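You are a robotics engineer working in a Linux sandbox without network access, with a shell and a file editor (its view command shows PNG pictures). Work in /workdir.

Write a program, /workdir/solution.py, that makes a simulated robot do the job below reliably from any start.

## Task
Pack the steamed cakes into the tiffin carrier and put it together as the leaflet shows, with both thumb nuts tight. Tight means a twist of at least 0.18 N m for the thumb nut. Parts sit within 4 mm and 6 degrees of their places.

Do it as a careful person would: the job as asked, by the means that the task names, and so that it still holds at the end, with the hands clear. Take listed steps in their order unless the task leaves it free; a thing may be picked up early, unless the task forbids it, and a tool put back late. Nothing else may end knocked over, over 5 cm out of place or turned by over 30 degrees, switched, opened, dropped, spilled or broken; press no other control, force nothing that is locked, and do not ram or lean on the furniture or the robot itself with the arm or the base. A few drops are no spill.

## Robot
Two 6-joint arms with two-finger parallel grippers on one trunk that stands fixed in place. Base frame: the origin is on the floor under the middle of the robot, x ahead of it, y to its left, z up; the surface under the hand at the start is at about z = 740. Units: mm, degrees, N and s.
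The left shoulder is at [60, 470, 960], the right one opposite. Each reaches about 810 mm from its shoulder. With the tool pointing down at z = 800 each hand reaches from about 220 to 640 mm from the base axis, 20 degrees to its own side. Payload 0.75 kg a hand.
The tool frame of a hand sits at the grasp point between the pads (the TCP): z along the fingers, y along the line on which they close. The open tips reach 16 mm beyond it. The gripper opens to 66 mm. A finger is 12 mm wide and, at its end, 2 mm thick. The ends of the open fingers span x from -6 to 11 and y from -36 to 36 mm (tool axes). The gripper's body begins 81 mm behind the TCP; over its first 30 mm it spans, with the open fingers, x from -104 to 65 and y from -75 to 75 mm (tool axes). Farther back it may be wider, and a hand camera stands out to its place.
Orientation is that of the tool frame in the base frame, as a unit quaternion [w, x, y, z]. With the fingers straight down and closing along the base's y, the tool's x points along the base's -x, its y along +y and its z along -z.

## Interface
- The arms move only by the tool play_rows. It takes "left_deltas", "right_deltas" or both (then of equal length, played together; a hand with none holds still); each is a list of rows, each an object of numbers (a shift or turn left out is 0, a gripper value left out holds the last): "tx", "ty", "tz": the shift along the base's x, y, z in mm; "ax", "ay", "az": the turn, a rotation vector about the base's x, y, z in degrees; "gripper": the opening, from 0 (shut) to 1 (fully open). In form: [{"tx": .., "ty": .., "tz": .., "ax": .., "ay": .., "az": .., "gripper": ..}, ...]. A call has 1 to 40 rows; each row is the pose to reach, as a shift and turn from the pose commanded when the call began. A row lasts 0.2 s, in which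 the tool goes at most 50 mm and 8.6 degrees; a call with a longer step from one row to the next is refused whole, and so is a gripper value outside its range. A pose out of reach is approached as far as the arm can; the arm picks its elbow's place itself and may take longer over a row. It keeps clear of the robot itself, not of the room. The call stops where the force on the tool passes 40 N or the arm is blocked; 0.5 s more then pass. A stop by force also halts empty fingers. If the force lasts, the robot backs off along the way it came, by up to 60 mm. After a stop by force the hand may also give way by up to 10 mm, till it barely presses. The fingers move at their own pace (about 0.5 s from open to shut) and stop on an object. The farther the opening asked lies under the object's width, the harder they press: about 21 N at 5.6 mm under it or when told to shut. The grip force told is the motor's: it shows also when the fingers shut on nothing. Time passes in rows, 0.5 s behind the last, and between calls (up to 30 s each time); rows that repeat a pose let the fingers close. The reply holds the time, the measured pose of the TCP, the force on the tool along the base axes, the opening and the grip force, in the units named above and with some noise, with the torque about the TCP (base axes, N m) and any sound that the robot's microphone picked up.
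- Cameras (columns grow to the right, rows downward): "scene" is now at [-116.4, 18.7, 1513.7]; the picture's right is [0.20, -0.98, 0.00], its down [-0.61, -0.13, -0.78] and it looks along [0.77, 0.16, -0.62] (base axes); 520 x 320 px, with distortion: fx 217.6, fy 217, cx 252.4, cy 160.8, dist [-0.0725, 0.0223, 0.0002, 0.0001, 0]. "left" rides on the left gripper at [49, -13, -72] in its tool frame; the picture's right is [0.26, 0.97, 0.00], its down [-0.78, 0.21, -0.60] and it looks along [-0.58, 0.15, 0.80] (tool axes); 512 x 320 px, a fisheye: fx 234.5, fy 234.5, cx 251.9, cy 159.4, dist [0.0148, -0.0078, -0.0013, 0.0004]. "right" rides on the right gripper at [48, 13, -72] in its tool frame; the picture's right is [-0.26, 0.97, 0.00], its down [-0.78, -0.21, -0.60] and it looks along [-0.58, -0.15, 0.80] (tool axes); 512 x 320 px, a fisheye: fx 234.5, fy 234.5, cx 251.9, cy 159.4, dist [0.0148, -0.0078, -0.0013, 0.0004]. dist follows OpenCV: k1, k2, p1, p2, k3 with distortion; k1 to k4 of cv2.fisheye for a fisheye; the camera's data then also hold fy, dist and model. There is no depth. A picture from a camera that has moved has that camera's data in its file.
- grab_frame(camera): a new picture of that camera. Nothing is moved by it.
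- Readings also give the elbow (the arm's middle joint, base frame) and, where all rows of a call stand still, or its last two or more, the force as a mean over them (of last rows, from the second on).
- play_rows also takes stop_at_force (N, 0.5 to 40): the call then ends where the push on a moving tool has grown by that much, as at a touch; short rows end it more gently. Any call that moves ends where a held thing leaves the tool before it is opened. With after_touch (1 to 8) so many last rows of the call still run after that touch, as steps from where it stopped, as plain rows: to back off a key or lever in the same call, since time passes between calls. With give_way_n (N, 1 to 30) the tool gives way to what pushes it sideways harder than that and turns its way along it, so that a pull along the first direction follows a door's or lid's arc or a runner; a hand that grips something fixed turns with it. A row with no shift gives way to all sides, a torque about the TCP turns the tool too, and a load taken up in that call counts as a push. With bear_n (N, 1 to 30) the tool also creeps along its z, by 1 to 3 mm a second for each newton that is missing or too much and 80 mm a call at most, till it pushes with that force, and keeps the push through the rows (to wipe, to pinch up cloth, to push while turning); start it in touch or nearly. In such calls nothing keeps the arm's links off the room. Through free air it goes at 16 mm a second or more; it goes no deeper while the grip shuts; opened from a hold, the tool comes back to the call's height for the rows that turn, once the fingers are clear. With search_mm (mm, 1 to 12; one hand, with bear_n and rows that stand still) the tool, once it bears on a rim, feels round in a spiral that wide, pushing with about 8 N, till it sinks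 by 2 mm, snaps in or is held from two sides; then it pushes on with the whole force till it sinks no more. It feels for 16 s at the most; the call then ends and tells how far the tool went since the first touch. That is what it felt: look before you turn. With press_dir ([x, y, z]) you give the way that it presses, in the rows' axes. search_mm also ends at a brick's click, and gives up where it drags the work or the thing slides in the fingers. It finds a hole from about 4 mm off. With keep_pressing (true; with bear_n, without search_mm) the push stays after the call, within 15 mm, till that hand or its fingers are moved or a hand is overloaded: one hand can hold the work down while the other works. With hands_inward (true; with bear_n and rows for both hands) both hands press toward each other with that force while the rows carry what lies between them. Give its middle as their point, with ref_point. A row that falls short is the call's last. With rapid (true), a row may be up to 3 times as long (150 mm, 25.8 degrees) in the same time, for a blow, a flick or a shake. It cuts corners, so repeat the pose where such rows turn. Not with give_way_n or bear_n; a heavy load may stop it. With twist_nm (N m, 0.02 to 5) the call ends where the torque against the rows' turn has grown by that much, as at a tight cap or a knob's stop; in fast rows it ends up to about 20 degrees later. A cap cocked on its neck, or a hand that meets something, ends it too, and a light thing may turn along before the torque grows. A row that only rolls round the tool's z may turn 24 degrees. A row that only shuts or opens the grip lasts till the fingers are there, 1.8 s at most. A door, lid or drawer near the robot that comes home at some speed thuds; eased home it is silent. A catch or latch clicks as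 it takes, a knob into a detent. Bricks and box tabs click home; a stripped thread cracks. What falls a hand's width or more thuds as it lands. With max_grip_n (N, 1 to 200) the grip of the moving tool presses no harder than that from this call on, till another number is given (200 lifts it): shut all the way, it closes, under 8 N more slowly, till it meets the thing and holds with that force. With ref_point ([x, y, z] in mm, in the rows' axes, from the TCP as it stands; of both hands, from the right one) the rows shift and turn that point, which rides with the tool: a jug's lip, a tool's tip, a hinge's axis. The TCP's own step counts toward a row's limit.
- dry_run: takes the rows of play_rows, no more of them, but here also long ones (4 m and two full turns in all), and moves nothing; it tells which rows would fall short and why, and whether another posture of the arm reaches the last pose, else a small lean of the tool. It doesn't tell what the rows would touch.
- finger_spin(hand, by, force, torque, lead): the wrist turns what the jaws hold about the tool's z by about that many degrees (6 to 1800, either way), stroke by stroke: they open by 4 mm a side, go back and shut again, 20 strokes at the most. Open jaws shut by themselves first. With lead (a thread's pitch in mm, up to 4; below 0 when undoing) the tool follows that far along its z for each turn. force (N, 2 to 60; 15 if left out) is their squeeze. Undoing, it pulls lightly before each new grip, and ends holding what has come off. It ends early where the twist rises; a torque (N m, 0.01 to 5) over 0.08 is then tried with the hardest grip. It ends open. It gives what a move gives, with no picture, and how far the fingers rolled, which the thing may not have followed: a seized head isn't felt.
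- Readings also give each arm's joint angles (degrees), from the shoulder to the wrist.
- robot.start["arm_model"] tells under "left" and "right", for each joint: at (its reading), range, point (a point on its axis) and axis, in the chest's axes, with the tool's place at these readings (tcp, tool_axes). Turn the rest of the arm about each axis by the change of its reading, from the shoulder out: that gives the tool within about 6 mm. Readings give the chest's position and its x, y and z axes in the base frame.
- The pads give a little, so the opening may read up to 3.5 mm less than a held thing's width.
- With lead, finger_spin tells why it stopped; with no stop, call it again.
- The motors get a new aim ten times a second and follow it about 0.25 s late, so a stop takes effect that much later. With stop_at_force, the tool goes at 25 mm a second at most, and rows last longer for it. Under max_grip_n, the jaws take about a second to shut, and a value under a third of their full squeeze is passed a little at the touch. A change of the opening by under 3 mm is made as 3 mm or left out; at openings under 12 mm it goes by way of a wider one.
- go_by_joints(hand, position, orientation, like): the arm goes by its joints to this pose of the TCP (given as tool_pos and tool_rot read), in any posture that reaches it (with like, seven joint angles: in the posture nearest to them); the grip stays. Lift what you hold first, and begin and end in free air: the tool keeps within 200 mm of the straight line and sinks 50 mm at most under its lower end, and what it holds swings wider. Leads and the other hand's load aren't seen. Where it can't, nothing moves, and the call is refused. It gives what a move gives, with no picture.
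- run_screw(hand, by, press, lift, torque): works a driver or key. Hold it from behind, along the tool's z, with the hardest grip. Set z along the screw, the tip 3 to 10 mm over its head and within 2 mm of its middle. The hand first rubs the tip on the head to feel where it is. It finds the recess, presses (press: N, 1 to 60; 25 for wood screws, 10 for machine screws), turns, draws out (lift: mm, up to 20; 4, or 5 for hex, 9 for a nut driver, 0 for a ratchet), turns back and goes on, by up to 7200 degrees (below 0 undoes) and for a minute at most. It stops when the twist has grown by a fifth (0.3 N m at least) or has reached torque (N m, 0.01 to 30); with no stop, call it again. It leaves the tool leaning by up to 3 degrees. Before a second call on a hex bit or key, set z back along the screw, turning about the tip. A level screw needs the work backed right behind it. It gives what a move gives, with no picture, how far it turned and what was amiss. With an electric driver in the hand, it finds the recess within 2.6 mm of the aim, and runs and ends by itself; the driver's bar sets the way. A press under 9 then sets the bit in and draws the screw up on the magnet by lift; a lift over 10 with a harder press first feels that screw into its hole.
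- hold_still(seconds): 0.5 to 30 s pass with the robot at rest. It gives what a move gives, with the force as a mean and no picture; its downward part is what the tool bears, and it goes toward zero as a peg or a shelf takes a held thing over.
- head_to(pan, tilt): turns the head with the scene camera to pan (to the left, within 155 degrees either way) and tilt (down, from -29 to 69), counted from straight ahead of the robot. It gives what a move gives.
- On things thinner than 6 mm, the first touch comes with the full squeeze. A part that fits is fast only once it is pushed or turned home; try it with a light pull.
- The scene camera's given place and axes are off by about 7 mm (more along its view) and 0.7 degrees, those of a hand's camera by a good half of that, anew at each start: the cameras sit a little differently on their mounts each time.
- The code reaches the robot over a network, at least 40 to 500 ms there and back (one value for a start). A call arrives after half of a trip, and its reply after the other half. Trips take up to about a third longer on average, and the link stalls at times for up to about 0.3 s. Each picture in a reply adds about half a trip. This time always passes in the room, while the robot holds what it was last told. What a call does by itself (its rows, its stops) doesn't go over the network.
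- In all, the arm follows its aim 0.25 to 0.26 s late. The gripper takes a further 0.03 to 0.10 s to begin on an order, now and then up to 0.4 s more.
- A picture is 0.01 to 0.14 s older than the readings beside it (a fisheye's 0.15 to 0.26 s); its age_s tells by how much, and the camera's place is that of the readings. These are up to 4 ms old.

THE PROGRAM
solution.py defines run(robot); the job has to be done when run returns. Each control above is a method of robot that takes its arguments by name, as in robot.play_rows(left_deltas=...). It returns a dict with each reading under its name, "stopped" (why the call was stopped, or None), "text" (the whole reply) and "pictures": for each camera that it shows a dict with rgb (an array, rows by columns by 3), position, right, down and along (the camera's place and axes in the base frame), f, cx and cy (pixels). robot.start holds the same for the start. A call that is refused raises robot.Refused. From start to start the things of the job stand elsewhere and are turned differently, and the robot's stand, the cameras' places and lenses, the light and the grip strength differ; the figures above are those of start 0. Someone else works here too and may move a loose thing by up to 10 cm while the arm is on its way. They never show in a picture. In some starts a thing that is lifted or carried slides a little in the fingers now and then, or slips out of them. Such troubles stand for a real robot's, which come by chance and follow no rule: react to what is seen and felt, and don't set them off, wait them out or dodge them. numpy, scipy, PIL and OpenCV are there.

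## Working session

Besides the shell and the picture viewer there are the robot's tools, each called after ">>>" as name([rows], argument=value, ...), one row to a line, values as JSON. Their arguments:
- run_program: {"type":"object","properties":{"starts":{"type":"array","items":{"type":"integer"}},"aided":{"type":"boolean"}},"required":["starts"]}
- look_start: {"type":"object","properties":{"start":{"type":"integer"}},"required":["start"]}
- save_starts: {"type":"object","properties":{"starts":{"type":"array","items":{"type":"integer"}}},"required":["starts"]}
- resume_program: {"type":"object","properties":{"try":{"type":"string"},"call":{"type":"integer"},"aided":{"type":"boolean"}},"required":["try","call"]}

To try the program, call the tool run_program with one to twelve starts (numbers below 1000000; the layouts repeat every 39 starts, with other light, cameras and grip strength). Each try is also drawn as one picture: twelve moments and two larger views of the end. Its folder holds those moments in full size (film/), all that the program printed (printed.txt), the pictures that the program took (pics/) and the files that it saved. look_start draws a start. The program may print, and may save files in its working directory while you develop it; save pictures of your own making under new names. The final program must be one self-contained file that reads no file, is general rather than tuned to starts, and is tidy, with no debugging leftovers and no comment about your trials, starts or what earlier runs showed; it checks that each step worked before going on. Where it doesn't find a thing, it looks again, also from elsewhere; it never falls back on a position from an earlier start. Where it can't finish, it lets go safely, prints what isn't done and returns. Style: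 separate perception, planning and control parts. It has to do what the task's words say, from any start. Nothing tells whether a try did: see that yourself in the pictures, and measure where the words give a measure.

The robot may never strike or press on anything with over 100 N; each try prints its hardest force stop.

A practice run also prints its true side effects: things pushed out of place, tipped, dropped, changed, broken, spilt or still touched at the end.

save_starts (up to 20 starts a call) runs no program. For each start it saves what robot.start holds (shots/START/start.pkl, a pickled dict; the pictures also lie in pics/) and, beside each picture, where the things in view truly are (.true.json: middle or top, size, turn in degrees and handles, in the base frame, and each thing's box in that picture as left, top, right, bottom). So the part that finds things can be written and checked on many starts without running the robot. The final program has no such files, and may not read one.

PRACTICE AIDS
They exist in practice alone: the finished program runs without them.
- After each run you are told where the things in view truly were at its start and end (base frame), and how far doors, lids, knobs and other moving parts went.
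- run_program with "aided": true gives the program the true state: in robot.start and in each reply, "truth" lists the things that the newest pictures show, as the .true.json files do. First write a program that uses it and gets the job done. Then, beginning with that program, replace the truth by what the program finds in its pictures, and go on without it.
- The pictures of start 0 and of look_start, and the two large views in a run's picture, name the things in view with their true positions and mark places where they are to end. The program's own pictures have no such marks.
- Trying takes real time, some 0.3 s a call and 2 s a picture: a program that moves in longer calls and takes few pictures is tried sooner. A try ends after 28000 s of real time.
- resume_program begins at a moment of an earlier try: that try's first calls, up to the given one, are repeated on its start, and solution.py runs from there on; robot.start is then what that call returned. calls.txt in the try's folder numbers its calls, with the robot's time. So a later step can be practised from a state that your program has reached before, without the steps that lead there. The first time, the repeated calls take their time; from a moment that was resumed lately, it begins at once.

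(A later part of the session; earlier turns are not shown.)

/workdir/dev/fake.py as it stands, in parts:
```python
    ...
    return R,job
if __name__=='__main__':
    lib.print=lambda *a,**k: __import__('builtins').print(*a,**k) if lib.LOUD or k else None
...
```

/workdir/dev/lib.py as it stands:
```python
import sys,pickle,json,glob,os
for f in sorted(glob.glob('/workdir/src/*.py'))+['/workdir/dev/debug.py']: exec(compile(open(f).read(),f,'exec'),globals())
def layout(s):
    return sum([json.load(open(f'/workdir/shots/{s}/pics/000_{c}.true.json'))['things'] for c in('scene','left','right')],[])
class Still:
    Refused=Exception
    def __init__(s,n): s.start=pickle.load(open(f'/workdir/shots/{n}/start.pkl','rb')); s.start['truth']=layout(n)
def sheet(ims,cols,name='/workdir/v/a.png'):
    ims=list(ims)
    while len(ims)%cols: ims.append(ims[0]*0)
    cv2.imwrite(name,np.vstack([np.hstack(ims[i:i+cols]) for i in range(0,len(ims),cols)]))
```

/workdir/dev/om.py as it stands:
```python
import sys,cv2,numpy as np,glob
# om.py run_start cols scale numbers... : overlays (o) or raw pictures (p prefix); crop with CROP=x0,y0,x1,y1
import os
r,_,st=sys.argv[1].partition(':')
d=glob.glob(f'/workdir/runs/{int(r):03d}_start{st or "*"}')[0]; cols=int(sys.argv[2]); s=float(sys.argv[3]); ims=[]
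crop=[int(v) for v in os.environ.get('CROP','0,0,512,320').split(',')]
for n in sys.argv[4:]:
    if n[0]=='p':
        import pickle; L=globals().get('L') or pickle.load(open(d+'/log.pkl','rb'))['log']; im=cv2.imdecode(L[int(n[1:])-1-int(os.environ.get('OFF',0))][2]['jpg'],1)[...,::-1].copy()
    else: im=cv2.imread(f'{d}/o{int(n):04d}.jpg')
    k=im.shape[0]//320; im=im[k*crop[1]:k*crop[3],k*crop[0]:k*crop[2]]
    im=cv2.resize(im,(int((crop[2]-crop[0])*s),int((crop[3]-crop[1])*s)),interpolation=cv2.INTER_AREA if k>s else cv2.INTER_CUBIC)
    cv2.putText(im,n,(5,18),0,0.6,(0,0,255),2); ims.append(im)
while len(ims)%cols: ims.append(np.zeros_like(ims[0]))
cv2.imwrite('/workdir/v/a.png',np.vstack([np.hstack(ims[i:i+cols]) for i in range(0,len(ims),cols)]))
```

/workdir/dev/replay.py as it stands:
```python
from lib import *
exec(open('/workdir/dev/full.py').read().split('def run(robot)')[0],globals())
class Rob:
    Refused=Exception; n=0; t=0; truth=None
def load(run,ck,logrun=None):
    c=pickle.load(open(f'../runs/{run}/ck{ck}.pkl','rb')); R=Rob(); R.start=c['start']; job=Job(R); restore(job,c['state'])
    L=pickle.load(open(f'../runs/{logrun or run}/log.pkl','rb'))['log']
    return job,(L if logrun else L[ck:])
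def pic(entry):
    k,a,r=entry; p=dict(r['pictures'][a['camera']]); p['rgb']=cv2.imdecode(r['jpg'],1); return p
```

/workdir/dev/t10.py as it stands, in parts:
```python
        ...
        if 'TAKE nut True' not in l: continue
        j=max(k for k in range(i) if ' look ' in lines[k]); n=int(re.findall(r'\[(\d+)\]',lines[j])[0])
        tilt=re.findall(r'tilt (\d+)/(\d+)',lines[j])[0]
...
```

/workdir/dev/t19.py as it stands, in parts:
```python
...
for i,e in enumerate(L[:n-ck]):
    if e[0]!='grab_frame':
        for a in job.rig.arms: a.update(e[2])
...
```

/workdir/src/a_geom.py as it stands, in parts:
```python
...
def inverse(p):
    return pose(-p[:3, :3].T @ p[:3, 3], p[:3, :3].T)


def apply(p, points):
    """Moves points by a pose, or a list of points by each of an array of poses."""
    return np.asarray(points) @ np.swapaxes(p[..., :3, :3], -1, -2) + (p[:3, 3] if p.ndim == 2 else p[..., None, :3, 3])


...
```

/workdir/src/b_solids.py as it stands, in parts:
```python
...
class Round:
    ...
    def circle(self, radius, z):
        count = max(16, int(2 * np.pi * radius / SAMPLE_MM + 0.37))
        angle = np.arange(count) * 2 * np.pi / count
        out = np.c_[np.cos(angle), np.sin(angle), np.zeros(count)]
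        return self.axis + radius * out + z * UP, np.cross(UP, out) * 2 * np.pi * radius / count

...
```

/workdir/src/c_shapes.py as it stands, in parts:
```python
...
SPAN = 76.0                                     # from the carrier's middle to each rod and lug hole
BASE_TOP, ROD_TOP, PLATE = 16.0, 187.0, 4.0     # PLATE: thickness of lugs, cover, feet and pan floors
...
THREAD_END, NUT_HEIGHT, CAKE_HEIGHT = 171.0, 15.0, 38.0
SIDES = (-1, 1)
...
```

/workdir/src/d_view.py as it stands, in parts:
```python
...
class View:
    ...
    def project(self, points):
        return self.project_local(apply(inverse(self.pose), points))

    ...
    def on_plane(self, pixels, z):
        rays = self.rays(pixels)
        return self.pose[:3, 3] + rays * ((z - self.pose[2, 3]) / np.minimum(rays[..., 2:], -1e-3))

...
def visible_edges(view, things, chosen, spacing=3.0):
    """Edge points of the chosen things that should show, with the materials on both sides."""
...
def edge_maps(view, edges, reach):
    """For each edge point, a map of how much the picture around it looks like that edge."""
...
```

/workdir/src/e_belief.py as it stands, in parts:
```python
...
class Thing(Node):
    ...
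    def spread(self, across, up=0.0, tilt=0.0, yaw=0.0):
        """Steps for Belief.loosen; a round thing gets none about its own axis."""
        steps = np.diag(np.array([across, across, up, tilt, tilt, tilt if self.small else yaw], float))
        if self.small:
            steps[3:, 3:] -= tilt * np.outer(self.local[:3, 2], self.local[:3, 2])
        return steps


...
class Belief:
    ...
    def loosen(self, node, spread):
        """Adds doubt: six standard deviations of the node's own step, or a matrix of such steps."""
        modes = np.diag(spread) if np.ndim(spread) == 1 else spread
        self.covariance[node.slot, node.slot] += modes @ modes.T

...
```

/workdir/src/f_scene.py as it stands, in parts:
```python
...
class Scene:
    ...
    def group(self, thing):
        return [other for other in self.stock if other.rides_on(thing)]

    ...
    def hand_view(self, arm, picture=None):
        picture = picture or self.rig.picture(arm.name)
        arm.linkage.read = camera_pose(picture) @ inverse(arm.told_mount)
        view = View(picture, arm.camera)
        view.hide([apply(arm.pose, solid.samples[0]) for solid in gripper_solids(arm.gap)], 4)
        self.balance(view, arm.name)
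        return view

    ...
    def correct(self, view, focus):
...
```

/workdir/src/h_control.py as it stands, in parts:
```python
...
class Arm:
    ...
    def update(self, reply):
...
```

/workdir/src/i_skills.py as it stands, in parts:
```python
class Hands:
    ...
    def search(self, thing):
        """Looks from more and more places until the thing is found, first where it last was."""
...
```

```bash
cd /workdir; ls runs | grep -v "^0[01]" | tr '\n' ' '; cat > dev/t20.py <<'E'
import re,glob,sys
for f in sorted(sum((glob.glob(f'/workdir/runs/{p}*/log.txt') for p in sys.argv[1:]),[])):
    L=open(f).read().split('\n'); out=[]
    for i,l in enumerate(L):
        if l.startswith('  -- fit'):
            m=re.match(r'  PLAN (.*?) \[',L[i-1])
            if not m or 'cake' in m.group(1): continue
            kind=m.group(1); seat=re.search(r'seat \[ *([\d.]+) +(-?[\d.]+)',L[i-1]); looks=[];res='?'
            for l2 in L[i+1:]:
                if 'THREADED' in l2: res='ok';break
                if l2.startswith(('PRINT','  PLAN','==')): res='FAIL' if 'go down' in l2 else 'x';break
                m2=re.search(r'frame (\d+) ([\d.]+)',l2)
                if m2: looks.append((int(m2.group(1)),float(m2.group(2))))
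            k=''.join(w[0] for w in kind.split()) if ' ' in kind else kind[:3]
            out.append(f"{k}{'*' if float(seat.group(1))>560 else ''}:{int(looks[1][0]*looks[1][1]) if len(looks)>1 else '-'}/{len(looks)}{'' if res=='ok' else res}")
    print(f.split('/')[-2][:3],f.split('/')[-2][9:],*out)
E
python3 dev/t20.py 021 022 023 025
```

```text
020_start0 021_start1 021_start14 021_start16 021_start19 021_start22 021_start27 021_start34 021_start5 024_start19 025_start118 025_start122 025_start125 025_start133 025_start135 025_start136 025_start139 025_start142 025_start147 025_start150 025_start151 025_start154 026_start0 021 1 gp*:67/26 yp*:5/28FAIL yp*:104/28x yp*:123/5 pp*:127/5 cov*:0/28FAIL cov*:18/12 han*:88/4 nut*:513/3 nut*:137/13
021 14 gp:106/5 yp:117/9 pp:95/28FAIL pp:109/5 cov:12/17 han:82/19FAIL han:103/14 nut:196/5 nut:210/3
021 16 gp*:7/5
021 19 gp:-/0x gp:107/28FAIL gp:93/5 yp:124/5 pp:165/27FAIL pp:127/5 cov:17/4 han:115/4 nut:501/3 nut:209/3 nut:199/3
021 22 gp*:62/5 yp*:0/5 pp*:99/5 cov*:0/4 han*:106/4 nut*:192/3 nut*:149/3
021 27 gp:98/5 yp:97/5 pp:165/5 cov:0/7 han:90/4 nut:158/5 nut:148/3
021 34 gp*:72/5
021 5 gp*:105/5 yp:122/5 pp:115/5 cov:0/4 han:112/4 nut:202/7 nut:190/19
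025 118 gp*:62/8 yp:279/14FAIL yp:133/11 pp:127/14FAIL pp:134/6 cov:14/8 han:99/4 nut:169/3 nut:-/0x
025 122 gp*:117/5 yp:136/5 pp:126/5 cov:0/5 han:133/4
025 125 gp*:9/5 yp*:63/5 pp*:121/5 cov*:0/7 han*:116/4 nut*:237/3 nut*:184/3
025 133 gp*:48/8 yp:76/5 pp:74/6 cov:0/4 han:114/4 nut:192/11 nut:178/3
025 135 gp:60/6 yp:102/5 pp:134/5 cov:0/4 han:93/4 nut:94/19 nut:148/3 nut:177/3
025 136 gp:107/6 yp:170/5 pp:145/5 cov:16/5 han:120/4 nut:223/3 nut:456/9
025 139 gp*:62/6 yp:228/5 pp:106/5 cov:-/1x cov:12/4 han:102/4 nut:171/11 nut:155/3
025 142 gp*:64/5
025 147 gp:105/5 yp:104/14FAIL yp:106/15 pp:137/5 cov:7/4 han:91/4 han:88/14FAIL han:90/4
025 150 gp*:73/5 yp:105/5 pp:223/5 cov:20/4 han:113/4 nut:150/3 nut:178/3
025 151 gp*:60/12 yp:11/4x
025 154 gp*:59/13FAIL gp*:57/13x gp*:61/13x gp*:62/14x gp*:64/7 yp:1/15FAIL yp:125/6 pp:122/5 cov:0/4 han:108/7 han:91/4 nut:228/19FAIL nut:390/19x nut:204/7 nut:406/13
```

```bash
cd /workdir/dev; python3 om.py 025:154 2 1 47 49 53 98
```

```text
(no output)
```

View /workdir/v/a.png

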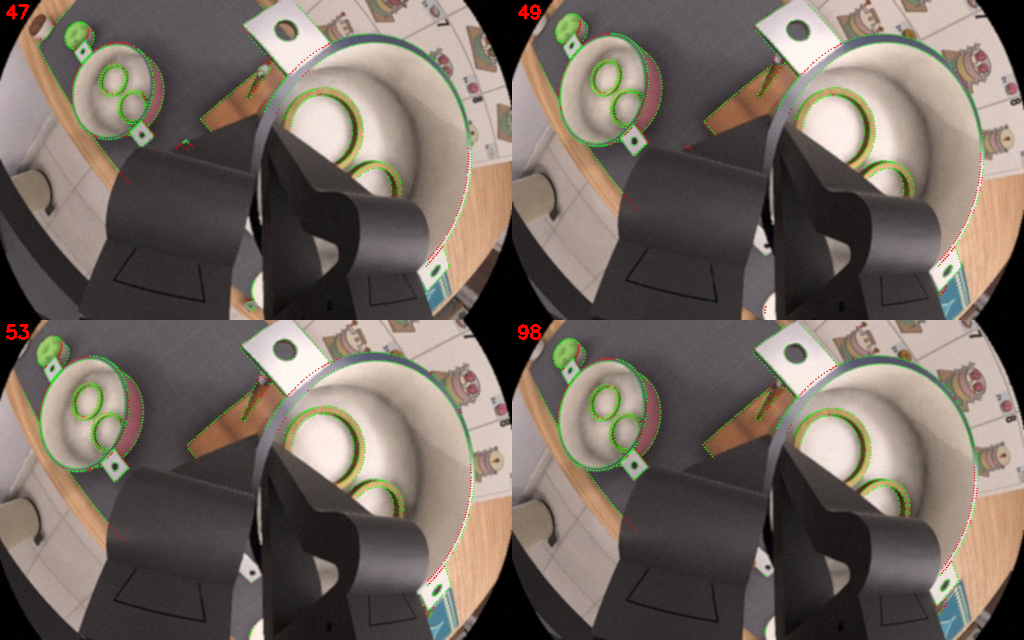

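```bash
cd /workdir/dev; cat > t21.py <<'E'
from replay import *
run=sys.argv[1]; L=pickle.load(open(f'../runs/{run}/log.pkl','rb'))['log']; x0,y0,w,h=map(int,sys.argv[2].split(',')); ims=[]
for n in map(int,sys.argv[3:]):
    im=pic(L[n-1])['rgb'][y0:y0+h,x0:x0+w,::-1]; o=cv2.imread(f'../runs/{run}/o{n:04d}.jpg')[2*y0:2*(y0+h),2*x0:2*(x0+w)]
    ims.append(np.vstack([cv2.resize(im,(w*3,h*3),interpolation=cv2.INTER_CUBIC),cv2.resize(o,(w*3,h*3))]))
sheet(ims,len(ims))
E
python3 t21.py 025_start154 200,0,130,130 47 49 53 55
```

```text
(no output)
```

View /workdir/v/a.png

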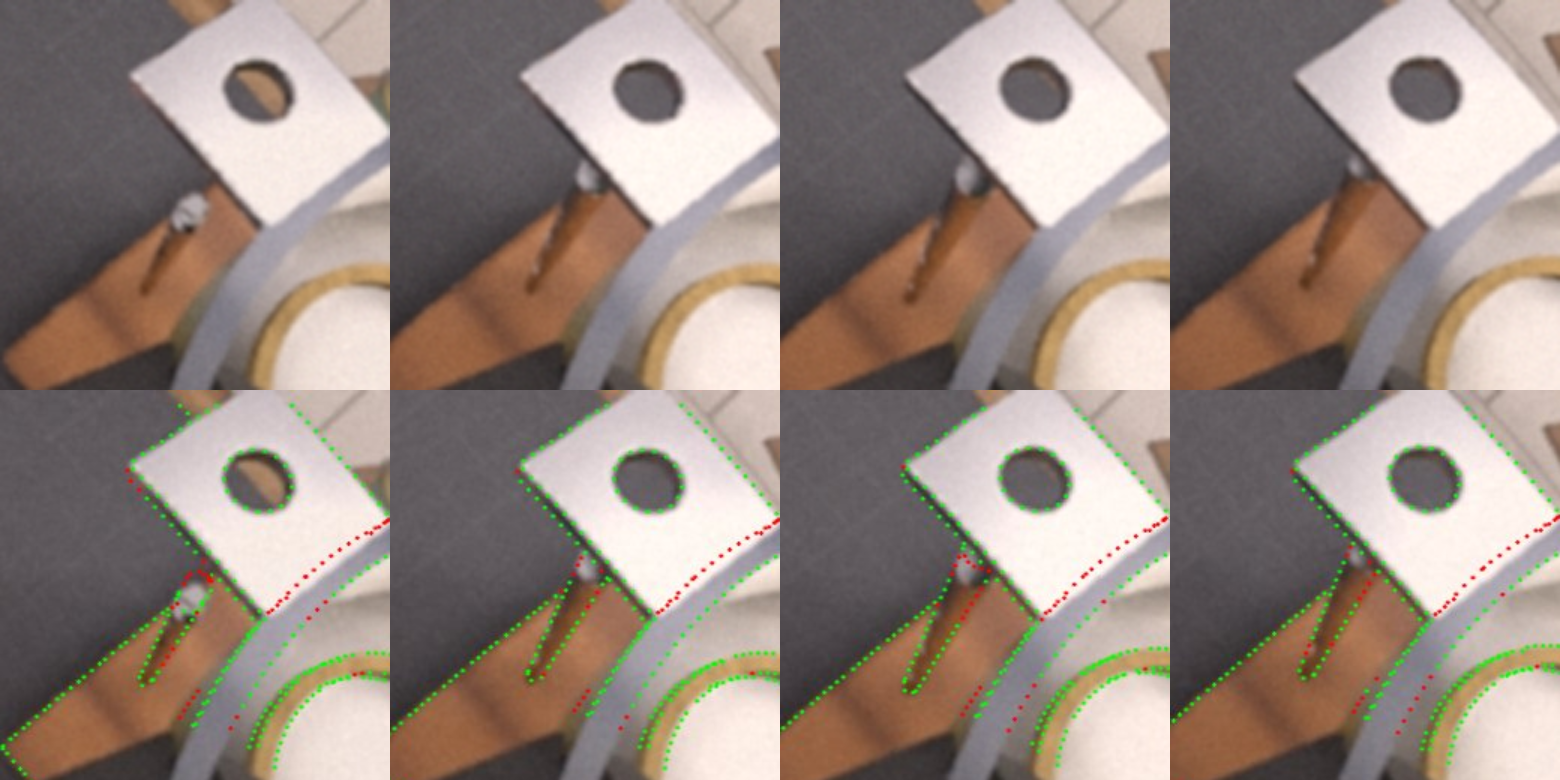

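```bash
cd /workdir; cat src/d_view.py; sed -n 1,125p src/b_solids.py
```

```text
# ======================================================================================
# Perception: pictures, and fitting the shapes to them
# ======================================================================================

MEAN_COLOUR = np.array([entry[:3] for entry in COLOURS.values()], float)
COLOUR_SPREAD = [entry[3] for entry in COLOURS.values()]
MISFIT = 9.0
BOARD_OUTWARDS = {MATERIAL[name] for name in ("board", "board side", "table")}      # numbered in this order


def camera_pose(picture):
    """Where the robot reads its camera to be; z runs along the view."""
    axes = np.column_stack([picture[name] for name in ("right", "down", "along")])
    return pose(picture["position"], Rotation.from_matrix(axes).as_matrix())


class View:
    """One picture with its lens, and the estimated pose of the camera that took it."""

    def __init__(self, picture, camera):
        self.raw = np.asarray(picture["rgb"], np.float32)
        self.image = self.raw
        self.focal = np.array([picture["f"], picture.get("fy", picture["f"])])
        self.middle = np.array([picture["cx"], picture["cy"]])
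        self.fisheye = picture.get("model") == "fisheye"
        dist = np.r_[picture.get("dist", []), np.zeros(5)]
        self.dist = dist[:4] if self.fisheye else dist[[0, 1, 4]]
        self.camera = camera
        self.grid = np.dstack(np.meshgrid(*map(np.arange, self.raw.shape[1::-1])))
        self.free = np.ones(self.raw.shape[:2], bool)
        self.misfits = {}

    @property
    def pose(self):
        return self.camera.pose

    def warmth(self):
        """How much redder than blue each pixel is; this tells the wooden table from the board in any light."""
        smooth = cv2.GaussianBlur(self.raw, (0, 0), 1)
        return (smooth[..., 0] - smooth[..., 2]) / (smooth.sum(2) + 30)

    def bent(self, x):
        return x * (1 + sum(k * x ** (2 * i + 2) for i, k in enumerate(self.dist)))

    def project_local(self, points):
        side = np.maximum(np.hypot(points[..., 0], points[..., 1]), 1e-9)
        angle = np.minimum(np.arctan2(side, points[..., 2]), 1.45 if self.fisheye else 1.15)
        radius = self.bent(angle if self.fisheye else np.tan(angle))
        return points[..., :2] * (radius / side)[..., None] * self.focal + self.middle

    def project(self, points):
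        return self.project_local(apply(inverse(self.pose), points))

    def rays(self, pixels):
        """Directions in the base frame."""
        flat = (np.asarray(pixels, float) - self.middle) / self.focal
        radius = np.maximum(norm(flat, axis=-1), 1e-9)
        x = radius.copy()
        for _ in range(8):
            x += radius - self.bent(x)
        angle = x if self.fisheye else np.arctan(x)
        local = np.concatenate([flat * (np.sin(angle) / radius)[..., None], np.cos(angle)[..., None]], -1)
        return local @ self.pose[:3, :3].T

    def on_plane(self, pixels, z):
        rays = self.rays(pixels)
        return self.pose[:3, 3] + rays * ((z - self.pose[2, 3]) / np.minimum(rays[..., 2:], -1e-3))

    def inside(self, pixels, margin=2):
        size = np.array(self.raw.shape[1::-1])
        ok = ((pixels >= margin) & (pixels <= size - 1 - margin)).all(-1)
        return ok & (norm(pixels - self.middle, axis=-1) < 250 - margin) if self.fisheye else ok

    def shows(self, pixels, margin=2):
        """Whether the pixels lie in the picture and clear of the robot."""
        ok = self.inside(pixels, margin)
        index = np.where(ok[..., None], np.rint(pixels), 0).astype(int)
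        return ok & self.free[index[..., 1], index[..., 0]]

    def sample(self, pixels, image=None):
        image = self.image if image is None else image
        flat = pixels.reshape(-1, 2).astype(np.float32)
        padded = np.vstack([flat, np.zeros((256 - len(flat) % 256, 2), np.float32)]).reshape(-1, 256, 2)
        values = cv2.remap(image, padded, None, cv2.INTER_LINEAR, borderMode=cv2.BORDER_REPLICATE)
        return values.reshape((-1,) + image.shape[2:])[:len(flat)].reshape(pixels.shape[:-1] + image.shape[2:])

    def misfit(self, material):
        """How badly the colour of each pixel suits a material, from 0 to MISFIT."""
        if material not in self.misfits:
            colour, spread = MEAN_COLOUR[material], COLOUR_SPREAD[material]
            along = np.maximum(self.image @ np.float32(unit(colour)), 1)
            off = np.maximum((self.image ** 2).sum(2) - along ** 2, 0)
            value = off / (((0.04 + 0.08 * spread) * along) ** 2 + 16) + (np.log(along / norm(colour)) / (spread + 0.15)) ** 2
            self.misfits[material] = np.minimum(value, 3 if material == MATERIAL["unknown"] else MISFIT)
        return self.misfits[material]

    def misfit_at(self, pixels, materials):
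        """The same for an array of pixels, with one material for each entry along its last axis."""
        result = np.zeros(pixels.shape[:-1])
        for material in np.unique(materials):
            result[..., materials == material] = self.sample(pixels[..., materials == material, :], self.misfit(material))
        return result

    def hide(self, outlines, margin):
        """Marks the pixels behind some convex bodies, each given by points on it."""
        covered = np.zeros(self.free.shape, np.uint8)
        for points in outlines:
            local = apply(inverse(self.pose), points)
            if (local[:, 2] > 0).sum() > 2:
                pixels = np.rint(self.project_local(local[local[:, 2] > 0])).astype(np.int32)
                cv2.fillConvexPoly(covered, cv2.convexHull(pixels), 1)
        self.free &= cv2.dilate(covered, np.ones((2 * margin + 1,) * 2, np.uint8)) == 0


def cast(things, eye, rays):
    """Per ray: the distance to the first thing, that thing's index and the material."""
    depth = np.full(len(rays), np.inf)
    owner = np.full(len(rays), -1)
    material = np.full(len(rays), MATERIAL["unknown"])
    for index, thing in enumerate(things):
        at = thing.pose
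        local_eye, local_rays = apply(inverse(at), eye), rays @ at[:3, :3]
        for solid in thing.solids:
            to_centre = solid.centre - local_eye
            grazing = to_centre @ to_centre - solid.reach ** 2
            near = np.flatnonzero(local_rays @ to_centre > (np.sqrt(grazing) if grazing > 0 else -np.inf))
            if len(near):
                distance, hit = solid.cast(local_eye, local_rays[near])
                first = distance < depth[near]
                near = near[first]
                depth[near], owner[near], material[near] = distance[first], index, hit[first]
    return depth, owner, material


def visible_edges(view, things, chosen, spacing=3.0):
    """Edge points of the chosen things that should show, with the materials on both sides."""
    eye = view.pose[:3, 3]
    parts = []
    for thing in chosen:
        index, at = things.index(thing), thing.pose
        edges = [solid.edges(apply(inverse(at), eye)) for solid in thing.solids]
        piece = np.repeat(np.arange(len(edges)), [len(points) for points, _ in edges])
        local, steps = (np.vstack(part) for part in zip(*edges))
        pixels = view.project(apply(at, local))
        tangent = view.project(apply(at, local + steps)) - pixels
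        travelled = np.cumsum(np.minimum(norm(tangent, axis=1), spacing)) // spacing
        keep = np.flatnonzero((np.diff(travelled, prepend=-1) > 0) & view.shows(pixels, 4))
        parts.append((np.full(len(keep), index), 20 * index + piece[keep], local[keep], pixels[keep],
                      unit(tangent[keep] @ [[0, 1], [-1, 0]]), norm(apply(at, local[keep]) - eye, axis=1)))
    owner, piece, local, pixels, normal, distance = (np.concatenate(part) for part in zip(*parts))
    probes = pixels + np.array([-0.9, 0.9, -3.2, 3.2])[:, None, None] * normal
    depth, hit, material = (a.reshape(4, -1) for a in cast(things, eye, view.rays(probes.reshape(-1, 2))))
    depth, mine, slack = depth[:2] - distance, hit[:2] == owner, 3 + 0.035 * distance
    keep = (mine & (np.abs(depth) < 3 * slack)).any(0) & (material[0] != material[1])
    keep &= (depth.max(0) > -0.4 * slack) & (mine | (depth > -0.3 * slack)).all(0) & (depth.min(0) > -3 * slack)
    shades = np.einsum("knc,nc->kn", MEAN_COLOUR[material], CONTRAST[material[0], material[1]])
    keep &= np.maximum(shades[0] - shades[2], shades[3] - shades[1]) <= 0.7 * (shades[1] - shades[0])
    return dict(owner=owner[keep], piece=piece[keep], local=local[keep], pixels=pixels[keep], normal=normal[keep],
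                material=material[:2].T[keep])


def match_edges(view, edges, reach):
    """Finds each edge along its normal; gives the offsets and how clear the finds are."""
    offsets = np.arange(-reach - 2, reach + 2.1, 0.5)
    normal = edges["normal"]
    tangent = normal @ [[0, 1], [-1, 0]]
    line = edges["pixels"][:, None] + offsets[:, None] * normal[:, None]
    profile = sum(view.sample(line + k * tangent[:, None]) for k in (-1, 0, 1)) / 3
    step = (profile[:, 6:] + profile[:, 5:-1] + profile[:, 4:-2] - profile[:, 2:-4] - profile[:, 1:-5] - profile[:, :-6]) / 3
    offsets, line = offsets[3:-3], line[:, 3:-3]
    first, second = edges["material"].T
    expected = CONTRAST[first, second]
    signed = np.einsum("nlc,nc->nl", step, expected)
    strength = np.where(expected.any(1)[:, None], signed, norm(step, axis=2)) * view.shows(line, 3)
    inner = strength[:, 1:-1]
    peak = (inner >= strength[:, :-2]) & (inner > strength[:, 2:]) & (inner > 5)
    score = np.where(peak, np.sqrt(np.abs(inner)) * np.exp(-0.5 * (offsets[1:-1] / (0.7 * reach)) ** 2), 0)
    rows, best = np.arange(len(score)), score.argmax(1) + 1
    before, at, after = (strength[rows, best + k] for k in (-1, 0, 1))
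    fine = 0.25 * (before - after) / np.minimum(before - 2 * at + after, -1e-6)
    return offsets[best] + np.clip(fine, -0.5, 0.5), np.where(score.max(1) > 0, np.clip(at / 30, 0, 1), 0)


def contrast_table():
    """For each pair of materials, the colour direction that tells them apart best."""
    scatter = [np.outer(colour, colour) * spread ** 2 + np.eye(3) * 14 ** 2 for *colour, spread in COLOURS.values()]
    table = np.zeros((len(scatter), len(scatter), 3))
    for i, j in itertools.permutations(range(len(scatter)), 2):
        if MATERIAL["unknown"] not in (i, j) or MATERIAL["robot"] in (i, j):
            both = scatter[i] + scatter[j]
            table[i, j] = unit(np.linalg.solve(0.25 * both + np.eye(3) * 15 ** 2, MEAN_COLOUR[j] - MEAN_COLOUR[i]))
    return table


CONTRAST = contrast_table()


def edge_maps(view, edges, reach):
    """For each edge point, a map of how much the picture around it looks like that edge."""
    smooth = cv2.GaussianBlur(view.image, (0, 0), 0.8)
    slopes = np.dstack([cv2.Sobel(smooth, cv2.CV_32F, 1, 0), cv2.Sobel(smooth, cv2.CV_32F, 0, 1)]) / 8
    slopes /= norm(slopes, axis=2, keepdims=True) + 4
    seen = view.shows(view.grid)
    padded = np.pad(slopes * seen[..., None], ((reach, reach), (reach, reach), (0, 0)))
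    hidden = np.pad(~seen, reach, constant_values=True)
    warmth, maps = np.pad(view.warmth, reach + 5, mode="edge"), []
    for (u, v), normal, pair in zip(np.rint(edges["pixels"]).astype(int), edges["normal"], edges["material"]):
        window = np.s_[v:v + 2 * reach + 1, u:u + 2 * reach + 1]
        across = padded[window][..., :3] * np.float32(normal[0]) + padded[window][..., 3:] * np.float32(normal[1])
        expected = CONTRAST[tuple(pair)].astype(np.float32)
        likeness = np.maximum(across @ expected, 0) ** 2 if expected.any() else 0.6 * (across ** 2).sum(2)
        if set(pair) <= BOARD_OUTWARDS:
            du, dv = np.rint(5 * normal * np.sign(pair[1] - pair[0])).astype(int)
            inside, outside = (warmth[5 + s * dv:, 5 + s * du:][window] for s in SIDES)
            likeness = likeness * np.clip((outside - inside) / 0.06, 0, 1)
        maps.append(np.where(hidden[window], 0.12, likeness))
    return np.array(maps, np.float32)


# ======================================================================================
# Shapes: the solids that the things and the fingers are made of
# ======================================================================================

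SAMPLE_MM = 1.5


def line_samples(a, b):
    count = max(3, int(norm(b - a) / SAMPLE_MM + 0.37))
    along = (np.arange(count)[:, None] + 0.5) / count
    return a + along * (b - a), np.tile((b - a) / count, (count, 1))


class Block:
    """A convex solid given by its corners; its top may be of another material than its sides."""

    def __init__(self, corners, material, top=None):
        self.corners = np.array(corners, float)
        self.hull = ConvexHull(self.corners)
        self.planes = np.unique(self.hull.equations.round(6), axis=0)
        self.materials = np.where(self.planes[:, 2] > 0.9, MATERIAL[top or material], MATERIAL[material])
        self.centre = self.corners.mean(0)
        self.reach = norm(self.corners - self.centre, axis=1).max()
        on = np.abs(self.corners @ self.planes[:, :3].T + self.planes[:, 3]) < 1e-2
        pairs = itertools.combinations(range(len(self.corners)), 2)
        lines = [line_samples(*self.corners[[i, j]]) for i, j in pairs if (on[i] & on[j]).sum() >= 2]
        self.samples = tuple(np.vstack(part) for part in zip(*lines))

    def edges(self, eye):
        """Points on the edges that may show from the eye, and the steps between them."""
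        return self.samples

    def cast(self, eye, rays):
        """Distance to the first hit of each ray (inf for none) and the material there."""
        height = self.planes[:, :3] @ eye + self.planes[:, 3]
        slope = rays @ self.planes[:, :3].T
        cross = -height / np.where(slope == 0, 1e-12, slope)
        entries = np.where(slope < 0, cross, -np.inf)
        enter, leave = entries.max(1), np.where(slope >= 0, cross, np.inf).min(1)
        return np.where((enter < leave) & (enter > 0), enter, np.inf), self.materials[entries.argmax(1)]

    def skin(self, spacing):
        """Points all over the surface."""
        parts = []
        for a, b, c in self.corners[self.hull.simplices]:
            count = int(max(norm(b - a), norm(c - a), norm(c - b)) / spacing) + 1
            shares = np.array([(i, j) for i in range(count + 1) for j in range(count + 1 - i)]) / count
            parts.append(a + shares @ [b - a, c - a])
        return np.vstack(parts)


def box(xs, ys, zs, material, top=None):
    return Block(list(itertools.product(xs, ys, zs)), material, top)


class Round:
    """A solid of revolution about an upright axis at (x, 0).

    Each profile entry is (radius, z, material of the surface up to the next entry).
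    """

    def __init__(self, profile, x=0.0):
        self.axis = np.array([x, 0.0, 0.0])
        self.r, self.z = np.array([entry[:2] for entry in profile], float).T
        self.materials = np.array([MATERIAL[entry[2]] for entry in profile[:-1]])
        self.centre = self.axis + UP * (self.z.min() + self.z.max()) / 2
        self.reach = np.hypot(self.r.max(), np.ptp(self.z) / 2)
        circles = [self.circle(r, z) for r, z in zip(self.r, self.z) if r > 0]
        self.samples = tuple(np.vstack(part) for part in zip(*circles))

    def circle(self, radius, z):
        count = max(16, int(2 * np.pi * radius / SAMPLE_MM + 0.37))
        angle = np.arange(count) * 2 * np.pi / count
        out = np.c_[np.cos(angle), np.sin(angle), np.zeros(count)]
        return self.axis + radius * out + z * UP, np.cross(UP, out) * 2 * np.pi * radius / count

    def edges(self, eye):
        """The circles of the profile and the outlines of the slanted surfaces."""
        eye = eye - self.axis
        parts = [self.samples]
        for r0, r1, z0, z1 in zip(self.r, self.r[1:], self.z, self.z[1:]):
            if z1 - z0 < 1:
                continue
            cosine = (r0 + (r1 - r0) / (z1 - z0) * (eye[2] - z0)) / max(norm(eye[:2]), 1e-6)
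            for side in (-1, 1) if abs(cosine) < 1 else ():
                out = heading(bearing(eye) + side * np.degrees(np.arccos(cosine)))
                parts.append(line_samples(self.axis + r0 * out + z0 * UP, self.axis + r1 * out + z1 * UP))
        return tuple(np.vstack(part) for part in zip(*parts))

    def cast(self, eye, rays):
        eye = eye - self.axis
        r0, z0, dr, dz = self.r[:-1], self.z[:-1], np.diff(self.r), np.diff(self.z)
        across, rise = rays[:, :2] @ eye[:2], rays[:, 2:]
        spread, offset = (rays[:, :2] ** 2).sum(1)[:, None], eye[:2] @ eye[:2]
        with np.errstate(all="ignore"):
            slope = dr / dz
            radius = r0 + slope * (eye[2] - z0)
            a, b = spread - (slope * rise) ** 2, across[:, None] - radius * slope * rise
            root = np.sqrt(b * b - a * (offset - radius ** 2))
            hits = np.stack([(-b - root) / a, (-b + root) / a])
            along = (eye[2] + hits * rise - z0) / dz
            level = (z0 - eye[2]) / rise
            level_along = (np.sqrt(offset + 2 * level * across[:, None] + level ** 2 * spread) - r0) / dr
            hits, along = np.where(dz == 0, level, hits), np.where(dz == 0, level_along, along)
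            hits = np.where((along >= 0) & (along <= 1) & (hits > 0), hits, np.inf).min(0)
        return hits.min(1), self.materials[hits.argmin(1)]

    def skin(self, spacing):
        parts = []
        for a, b in zip(zip(self.r, self.z), zip(self.r[1:], self.z[1:])):
            levels = np.linspace(a, b, int(np.hypot(b[0] - a[0], b[1] - a[1]) / spacing) + 2)
            parts += [self.circle(radius, z)[0] for radius, z in levels]
        return np.vstack(parts)


def skin_of(solids, spacing):
    """Points on the surface of some solids, about that far apart."""
    points = np.vstack([solid.skin(spacing) for solid in solids])
    return points[np.unique(np.rint(points / spacing), axis=0, return_index=True)[1]]
```

```bash
cd /workdir/dev; cat > t22.py <<'E'
from replay import *
import re, lib as _l, replay as _r; _l.DRAW=False
def fits(run):
    L=open(f'/workdir/runs/{run}/log.txt').read().split('\n')
    for i,l in enumerate(L):
        if l.startswith('  -- fit'):
            m=re.match(r'  PLAN (.*?) \[',L[i-1])
            if not m or 'cake' in m.group(1): continue
            n=0;res='?'
            for l2 in L[i+1:]:
                if 'THREADED' in l2: res='ok';break
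                if l2.startswith(('PRINT','  PLAN','==')): res='FAIL' if 'go down' in l2 else 'x';break
                n+='frame' in l2 and 'look' in l2
            if n>1: yield int(re.search(r'\[(\d+)\]',l).group(1)),m.group(1),n,res
def looks(run,ck,count):
    job,L=load(run,ck); sc=job.scene; arm=job.rig.left
    for e in L:
        if e[0]!='grab_frame':
            for a in job.rig.arms: a.update(e[2])
        else:
            v=sc.hand_view(arm,pic(e)); t=arm.held; job.rig.belief.loosen(t,t.spread(0.2,0.2,0.3,0.3)); sc.correct(v,(sc.frame,t))
            yield job,v
            count-=1
            if not count: return
if __name__=='__main__':
  ims=[]
  for run in sys.argv[1:]:
    for ck,kind,n,res in fits(run):
        job,v=next(looks(run,ck,1)); sc=job.scene; fr=sc.frame
        e=visible_edges(v,sc.things,[fr],1.0); out=[]
        for s in SIDES:
            k=(e['local'][:,2]>=THREAD_END-0.1)&(e['local'][:,0]*s>0)
            if k.sum()<8: continue
            ee={a:b[k] for a,b in e.items()}; m=cv2.GaussianBlur(edge_maps(v,ee,12).mean(0),(0,0),0.6); y,x=np.unravel_index(m.argmax(),m.shape)
            tip=apply(fr.pose,[s*SPAN,0,ROD_TOP-4]); p=v.project(tip); d=apply(inverse(fr.pose),v.on_plane(p+[x-12,y-12],tip[2]))-[s*SPAN,0,ROD_TOP-4]
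            out.append(f'n{k.sum()} sc {m.max():.2f} px {x-12},{y-12} mm {d[:2]}')
            im=cv2.getRectSubPix(np.uint8(v.raw[...,::-1]),(40,40),tuple(map(float,p))); im=cv2.resize(im,None,fx=4,fy=4,interpolation=cv2.INTER_CUBIC)
            for q in ee['pixels']:
                cv2.circle(im,tuple(np.rint((q-p+20)*4).astype(int)),0,(0,0,255),-1); cv2.circle(im,tuple(np.rint((q-p+20+[x-12,y-12])*4).astype(int)),0,(0,255,0),-1)
            cv2.putText(im,f'{run[9:]} {ck} {kind[:3]} {n}{res[0]}',(2,12),0,.42,(255,255,0),1); ims.append(im)
        print(run,ck,kind,n,res,*out,flush=True)
  sheet(ims,10)
E
OMP_NUM_THREADS=1 python3 t22.py 025_start154 025_start118 025_start147 025_start150 025_start136
```

```text
025_start154 45 green pan 13 FAIL n39 sc 0.53 px -2,3 mm [ 0.7 -2.2]
025_start154 94 green pan 13 x n41 sc 0.54 px 1,4 mm [ 2.5 -1.3]
025_start154 143 green pan 13 x n42 sc 0.59 px 0,2 mm [ 1.  -0.9]
025_start154 191 green pan 14 x n41 sc 0.55 px 0,3 mm [ 1.5 -1.3]
025_start154 242 green pan 7 ok n41 sc 0.60 px 0,1 mm [ 0.5 -0.5]
025_start154 405 yellow pan 15 FAIL
025_start154 458 yellow pan 6 ok n40 sc 0.58 px -1,1 mm [ 0.1 -1. ]
025_start154 533 pink pan 5 ok n40 sc 0.56 px 1,1 mm [0.9 0.1]
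025_start154 621 cover 4 ok
025_start154 641 handle 7 ok
025_start154 667 handle 4 ok
025_start154 686 nut 19 FAIL n11 sc 0.41 px 0,-1 mm [0.6 0.3]
025_start154 753 nut 19 x
025_start154 818 nut 7 ok n15 sc 0.34 px 1,-1 mm [ 0.7 -0.4]
025_start154 960 nut 13 ok n13 sc 0.33 px -1,-2 mm [1.  0.8]
025_start118 36 green pan 8 ok n38 sc 0.59 px 0,1 mm [ 0.5 -0.4]
025_start118 192 yellow pan 14 FAIL n51 sc 0.47 px 1,0 mm [-0.7  0.3]
025_start118 243 yellow pan 11 ok n39 sc 0.57 px 0,0 mm [0. 0.]
025_start118 334 pink pan 14 FAIL
025_start118 385 pink pan 6 ok n39 sc 0.49 px 1,0 mm [0.4 0.5]
025_start118 459 cover 8 ok
025_start118 489 handle 4 ok
025_start118 526 nut 3 ok n14 sc 0.39 px 1,-2 mm [ 1.3 -0.4]
025_start147 19 green pan 5 ok n48 sc 0.56 px 0,0 mm [ 0. -0.]
025_start147 139 yellow pan 14 FAIL n40 sc 0.62 px 0,0 mm [0. 0.]
025_start147 188 yellow pan 15 ok n41 sc 0.61 px 1,0 mm [0.4 0.5]
025_start147 283 pink pan 5 ok n48 sc 0.55 px 0,-1 mm [-0.6  0.3]
025_start147 356 cover 4 ok
025_start147 374 handle 4 ok
025_start147 394 handle 14 FAIL
025_start147 445 handle 4 ok
025_start150 18 green pan 5 ok n41 sc 0.51 px 0,0 mm [-0.  0.]
025_start150 149 yellow pan 5 ok n42 sc 0.62 px 0,1 mm [ 0.5 -0.4]
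025_start150 222 pink pan 5 ok n48 sc 0.55 px 0,0 mm [-0.  0.]
025_start150 295 cover 4 ok
025_start150 313 handle 4 ok
025_start150 333 nut 3 ok
025_start150 468 nut 3 ok
025_start136 17 green pan 6 ok n46 sc 0.39 px 1,0 mm [0.2 0.7]
025_start136 120 yellow pan 5 ok n45 sc 0.47 px 0,-1 mm [-0.7  0.3]
025_start136 189 pink pan 5 ok n37 sc 0.54 px 1,0 mm [0.4 0.5]
025_start136 273 cover 5 ok n9 sc 0.14 px -5,8 mm [3.4 5.3]
025_start136 295 handle 4 ok
025_start136 313 nut 3 ok n13 sc 0.49 px 0,0 mm [-0. -0.]
025_start136 446 nut 9 ok
```

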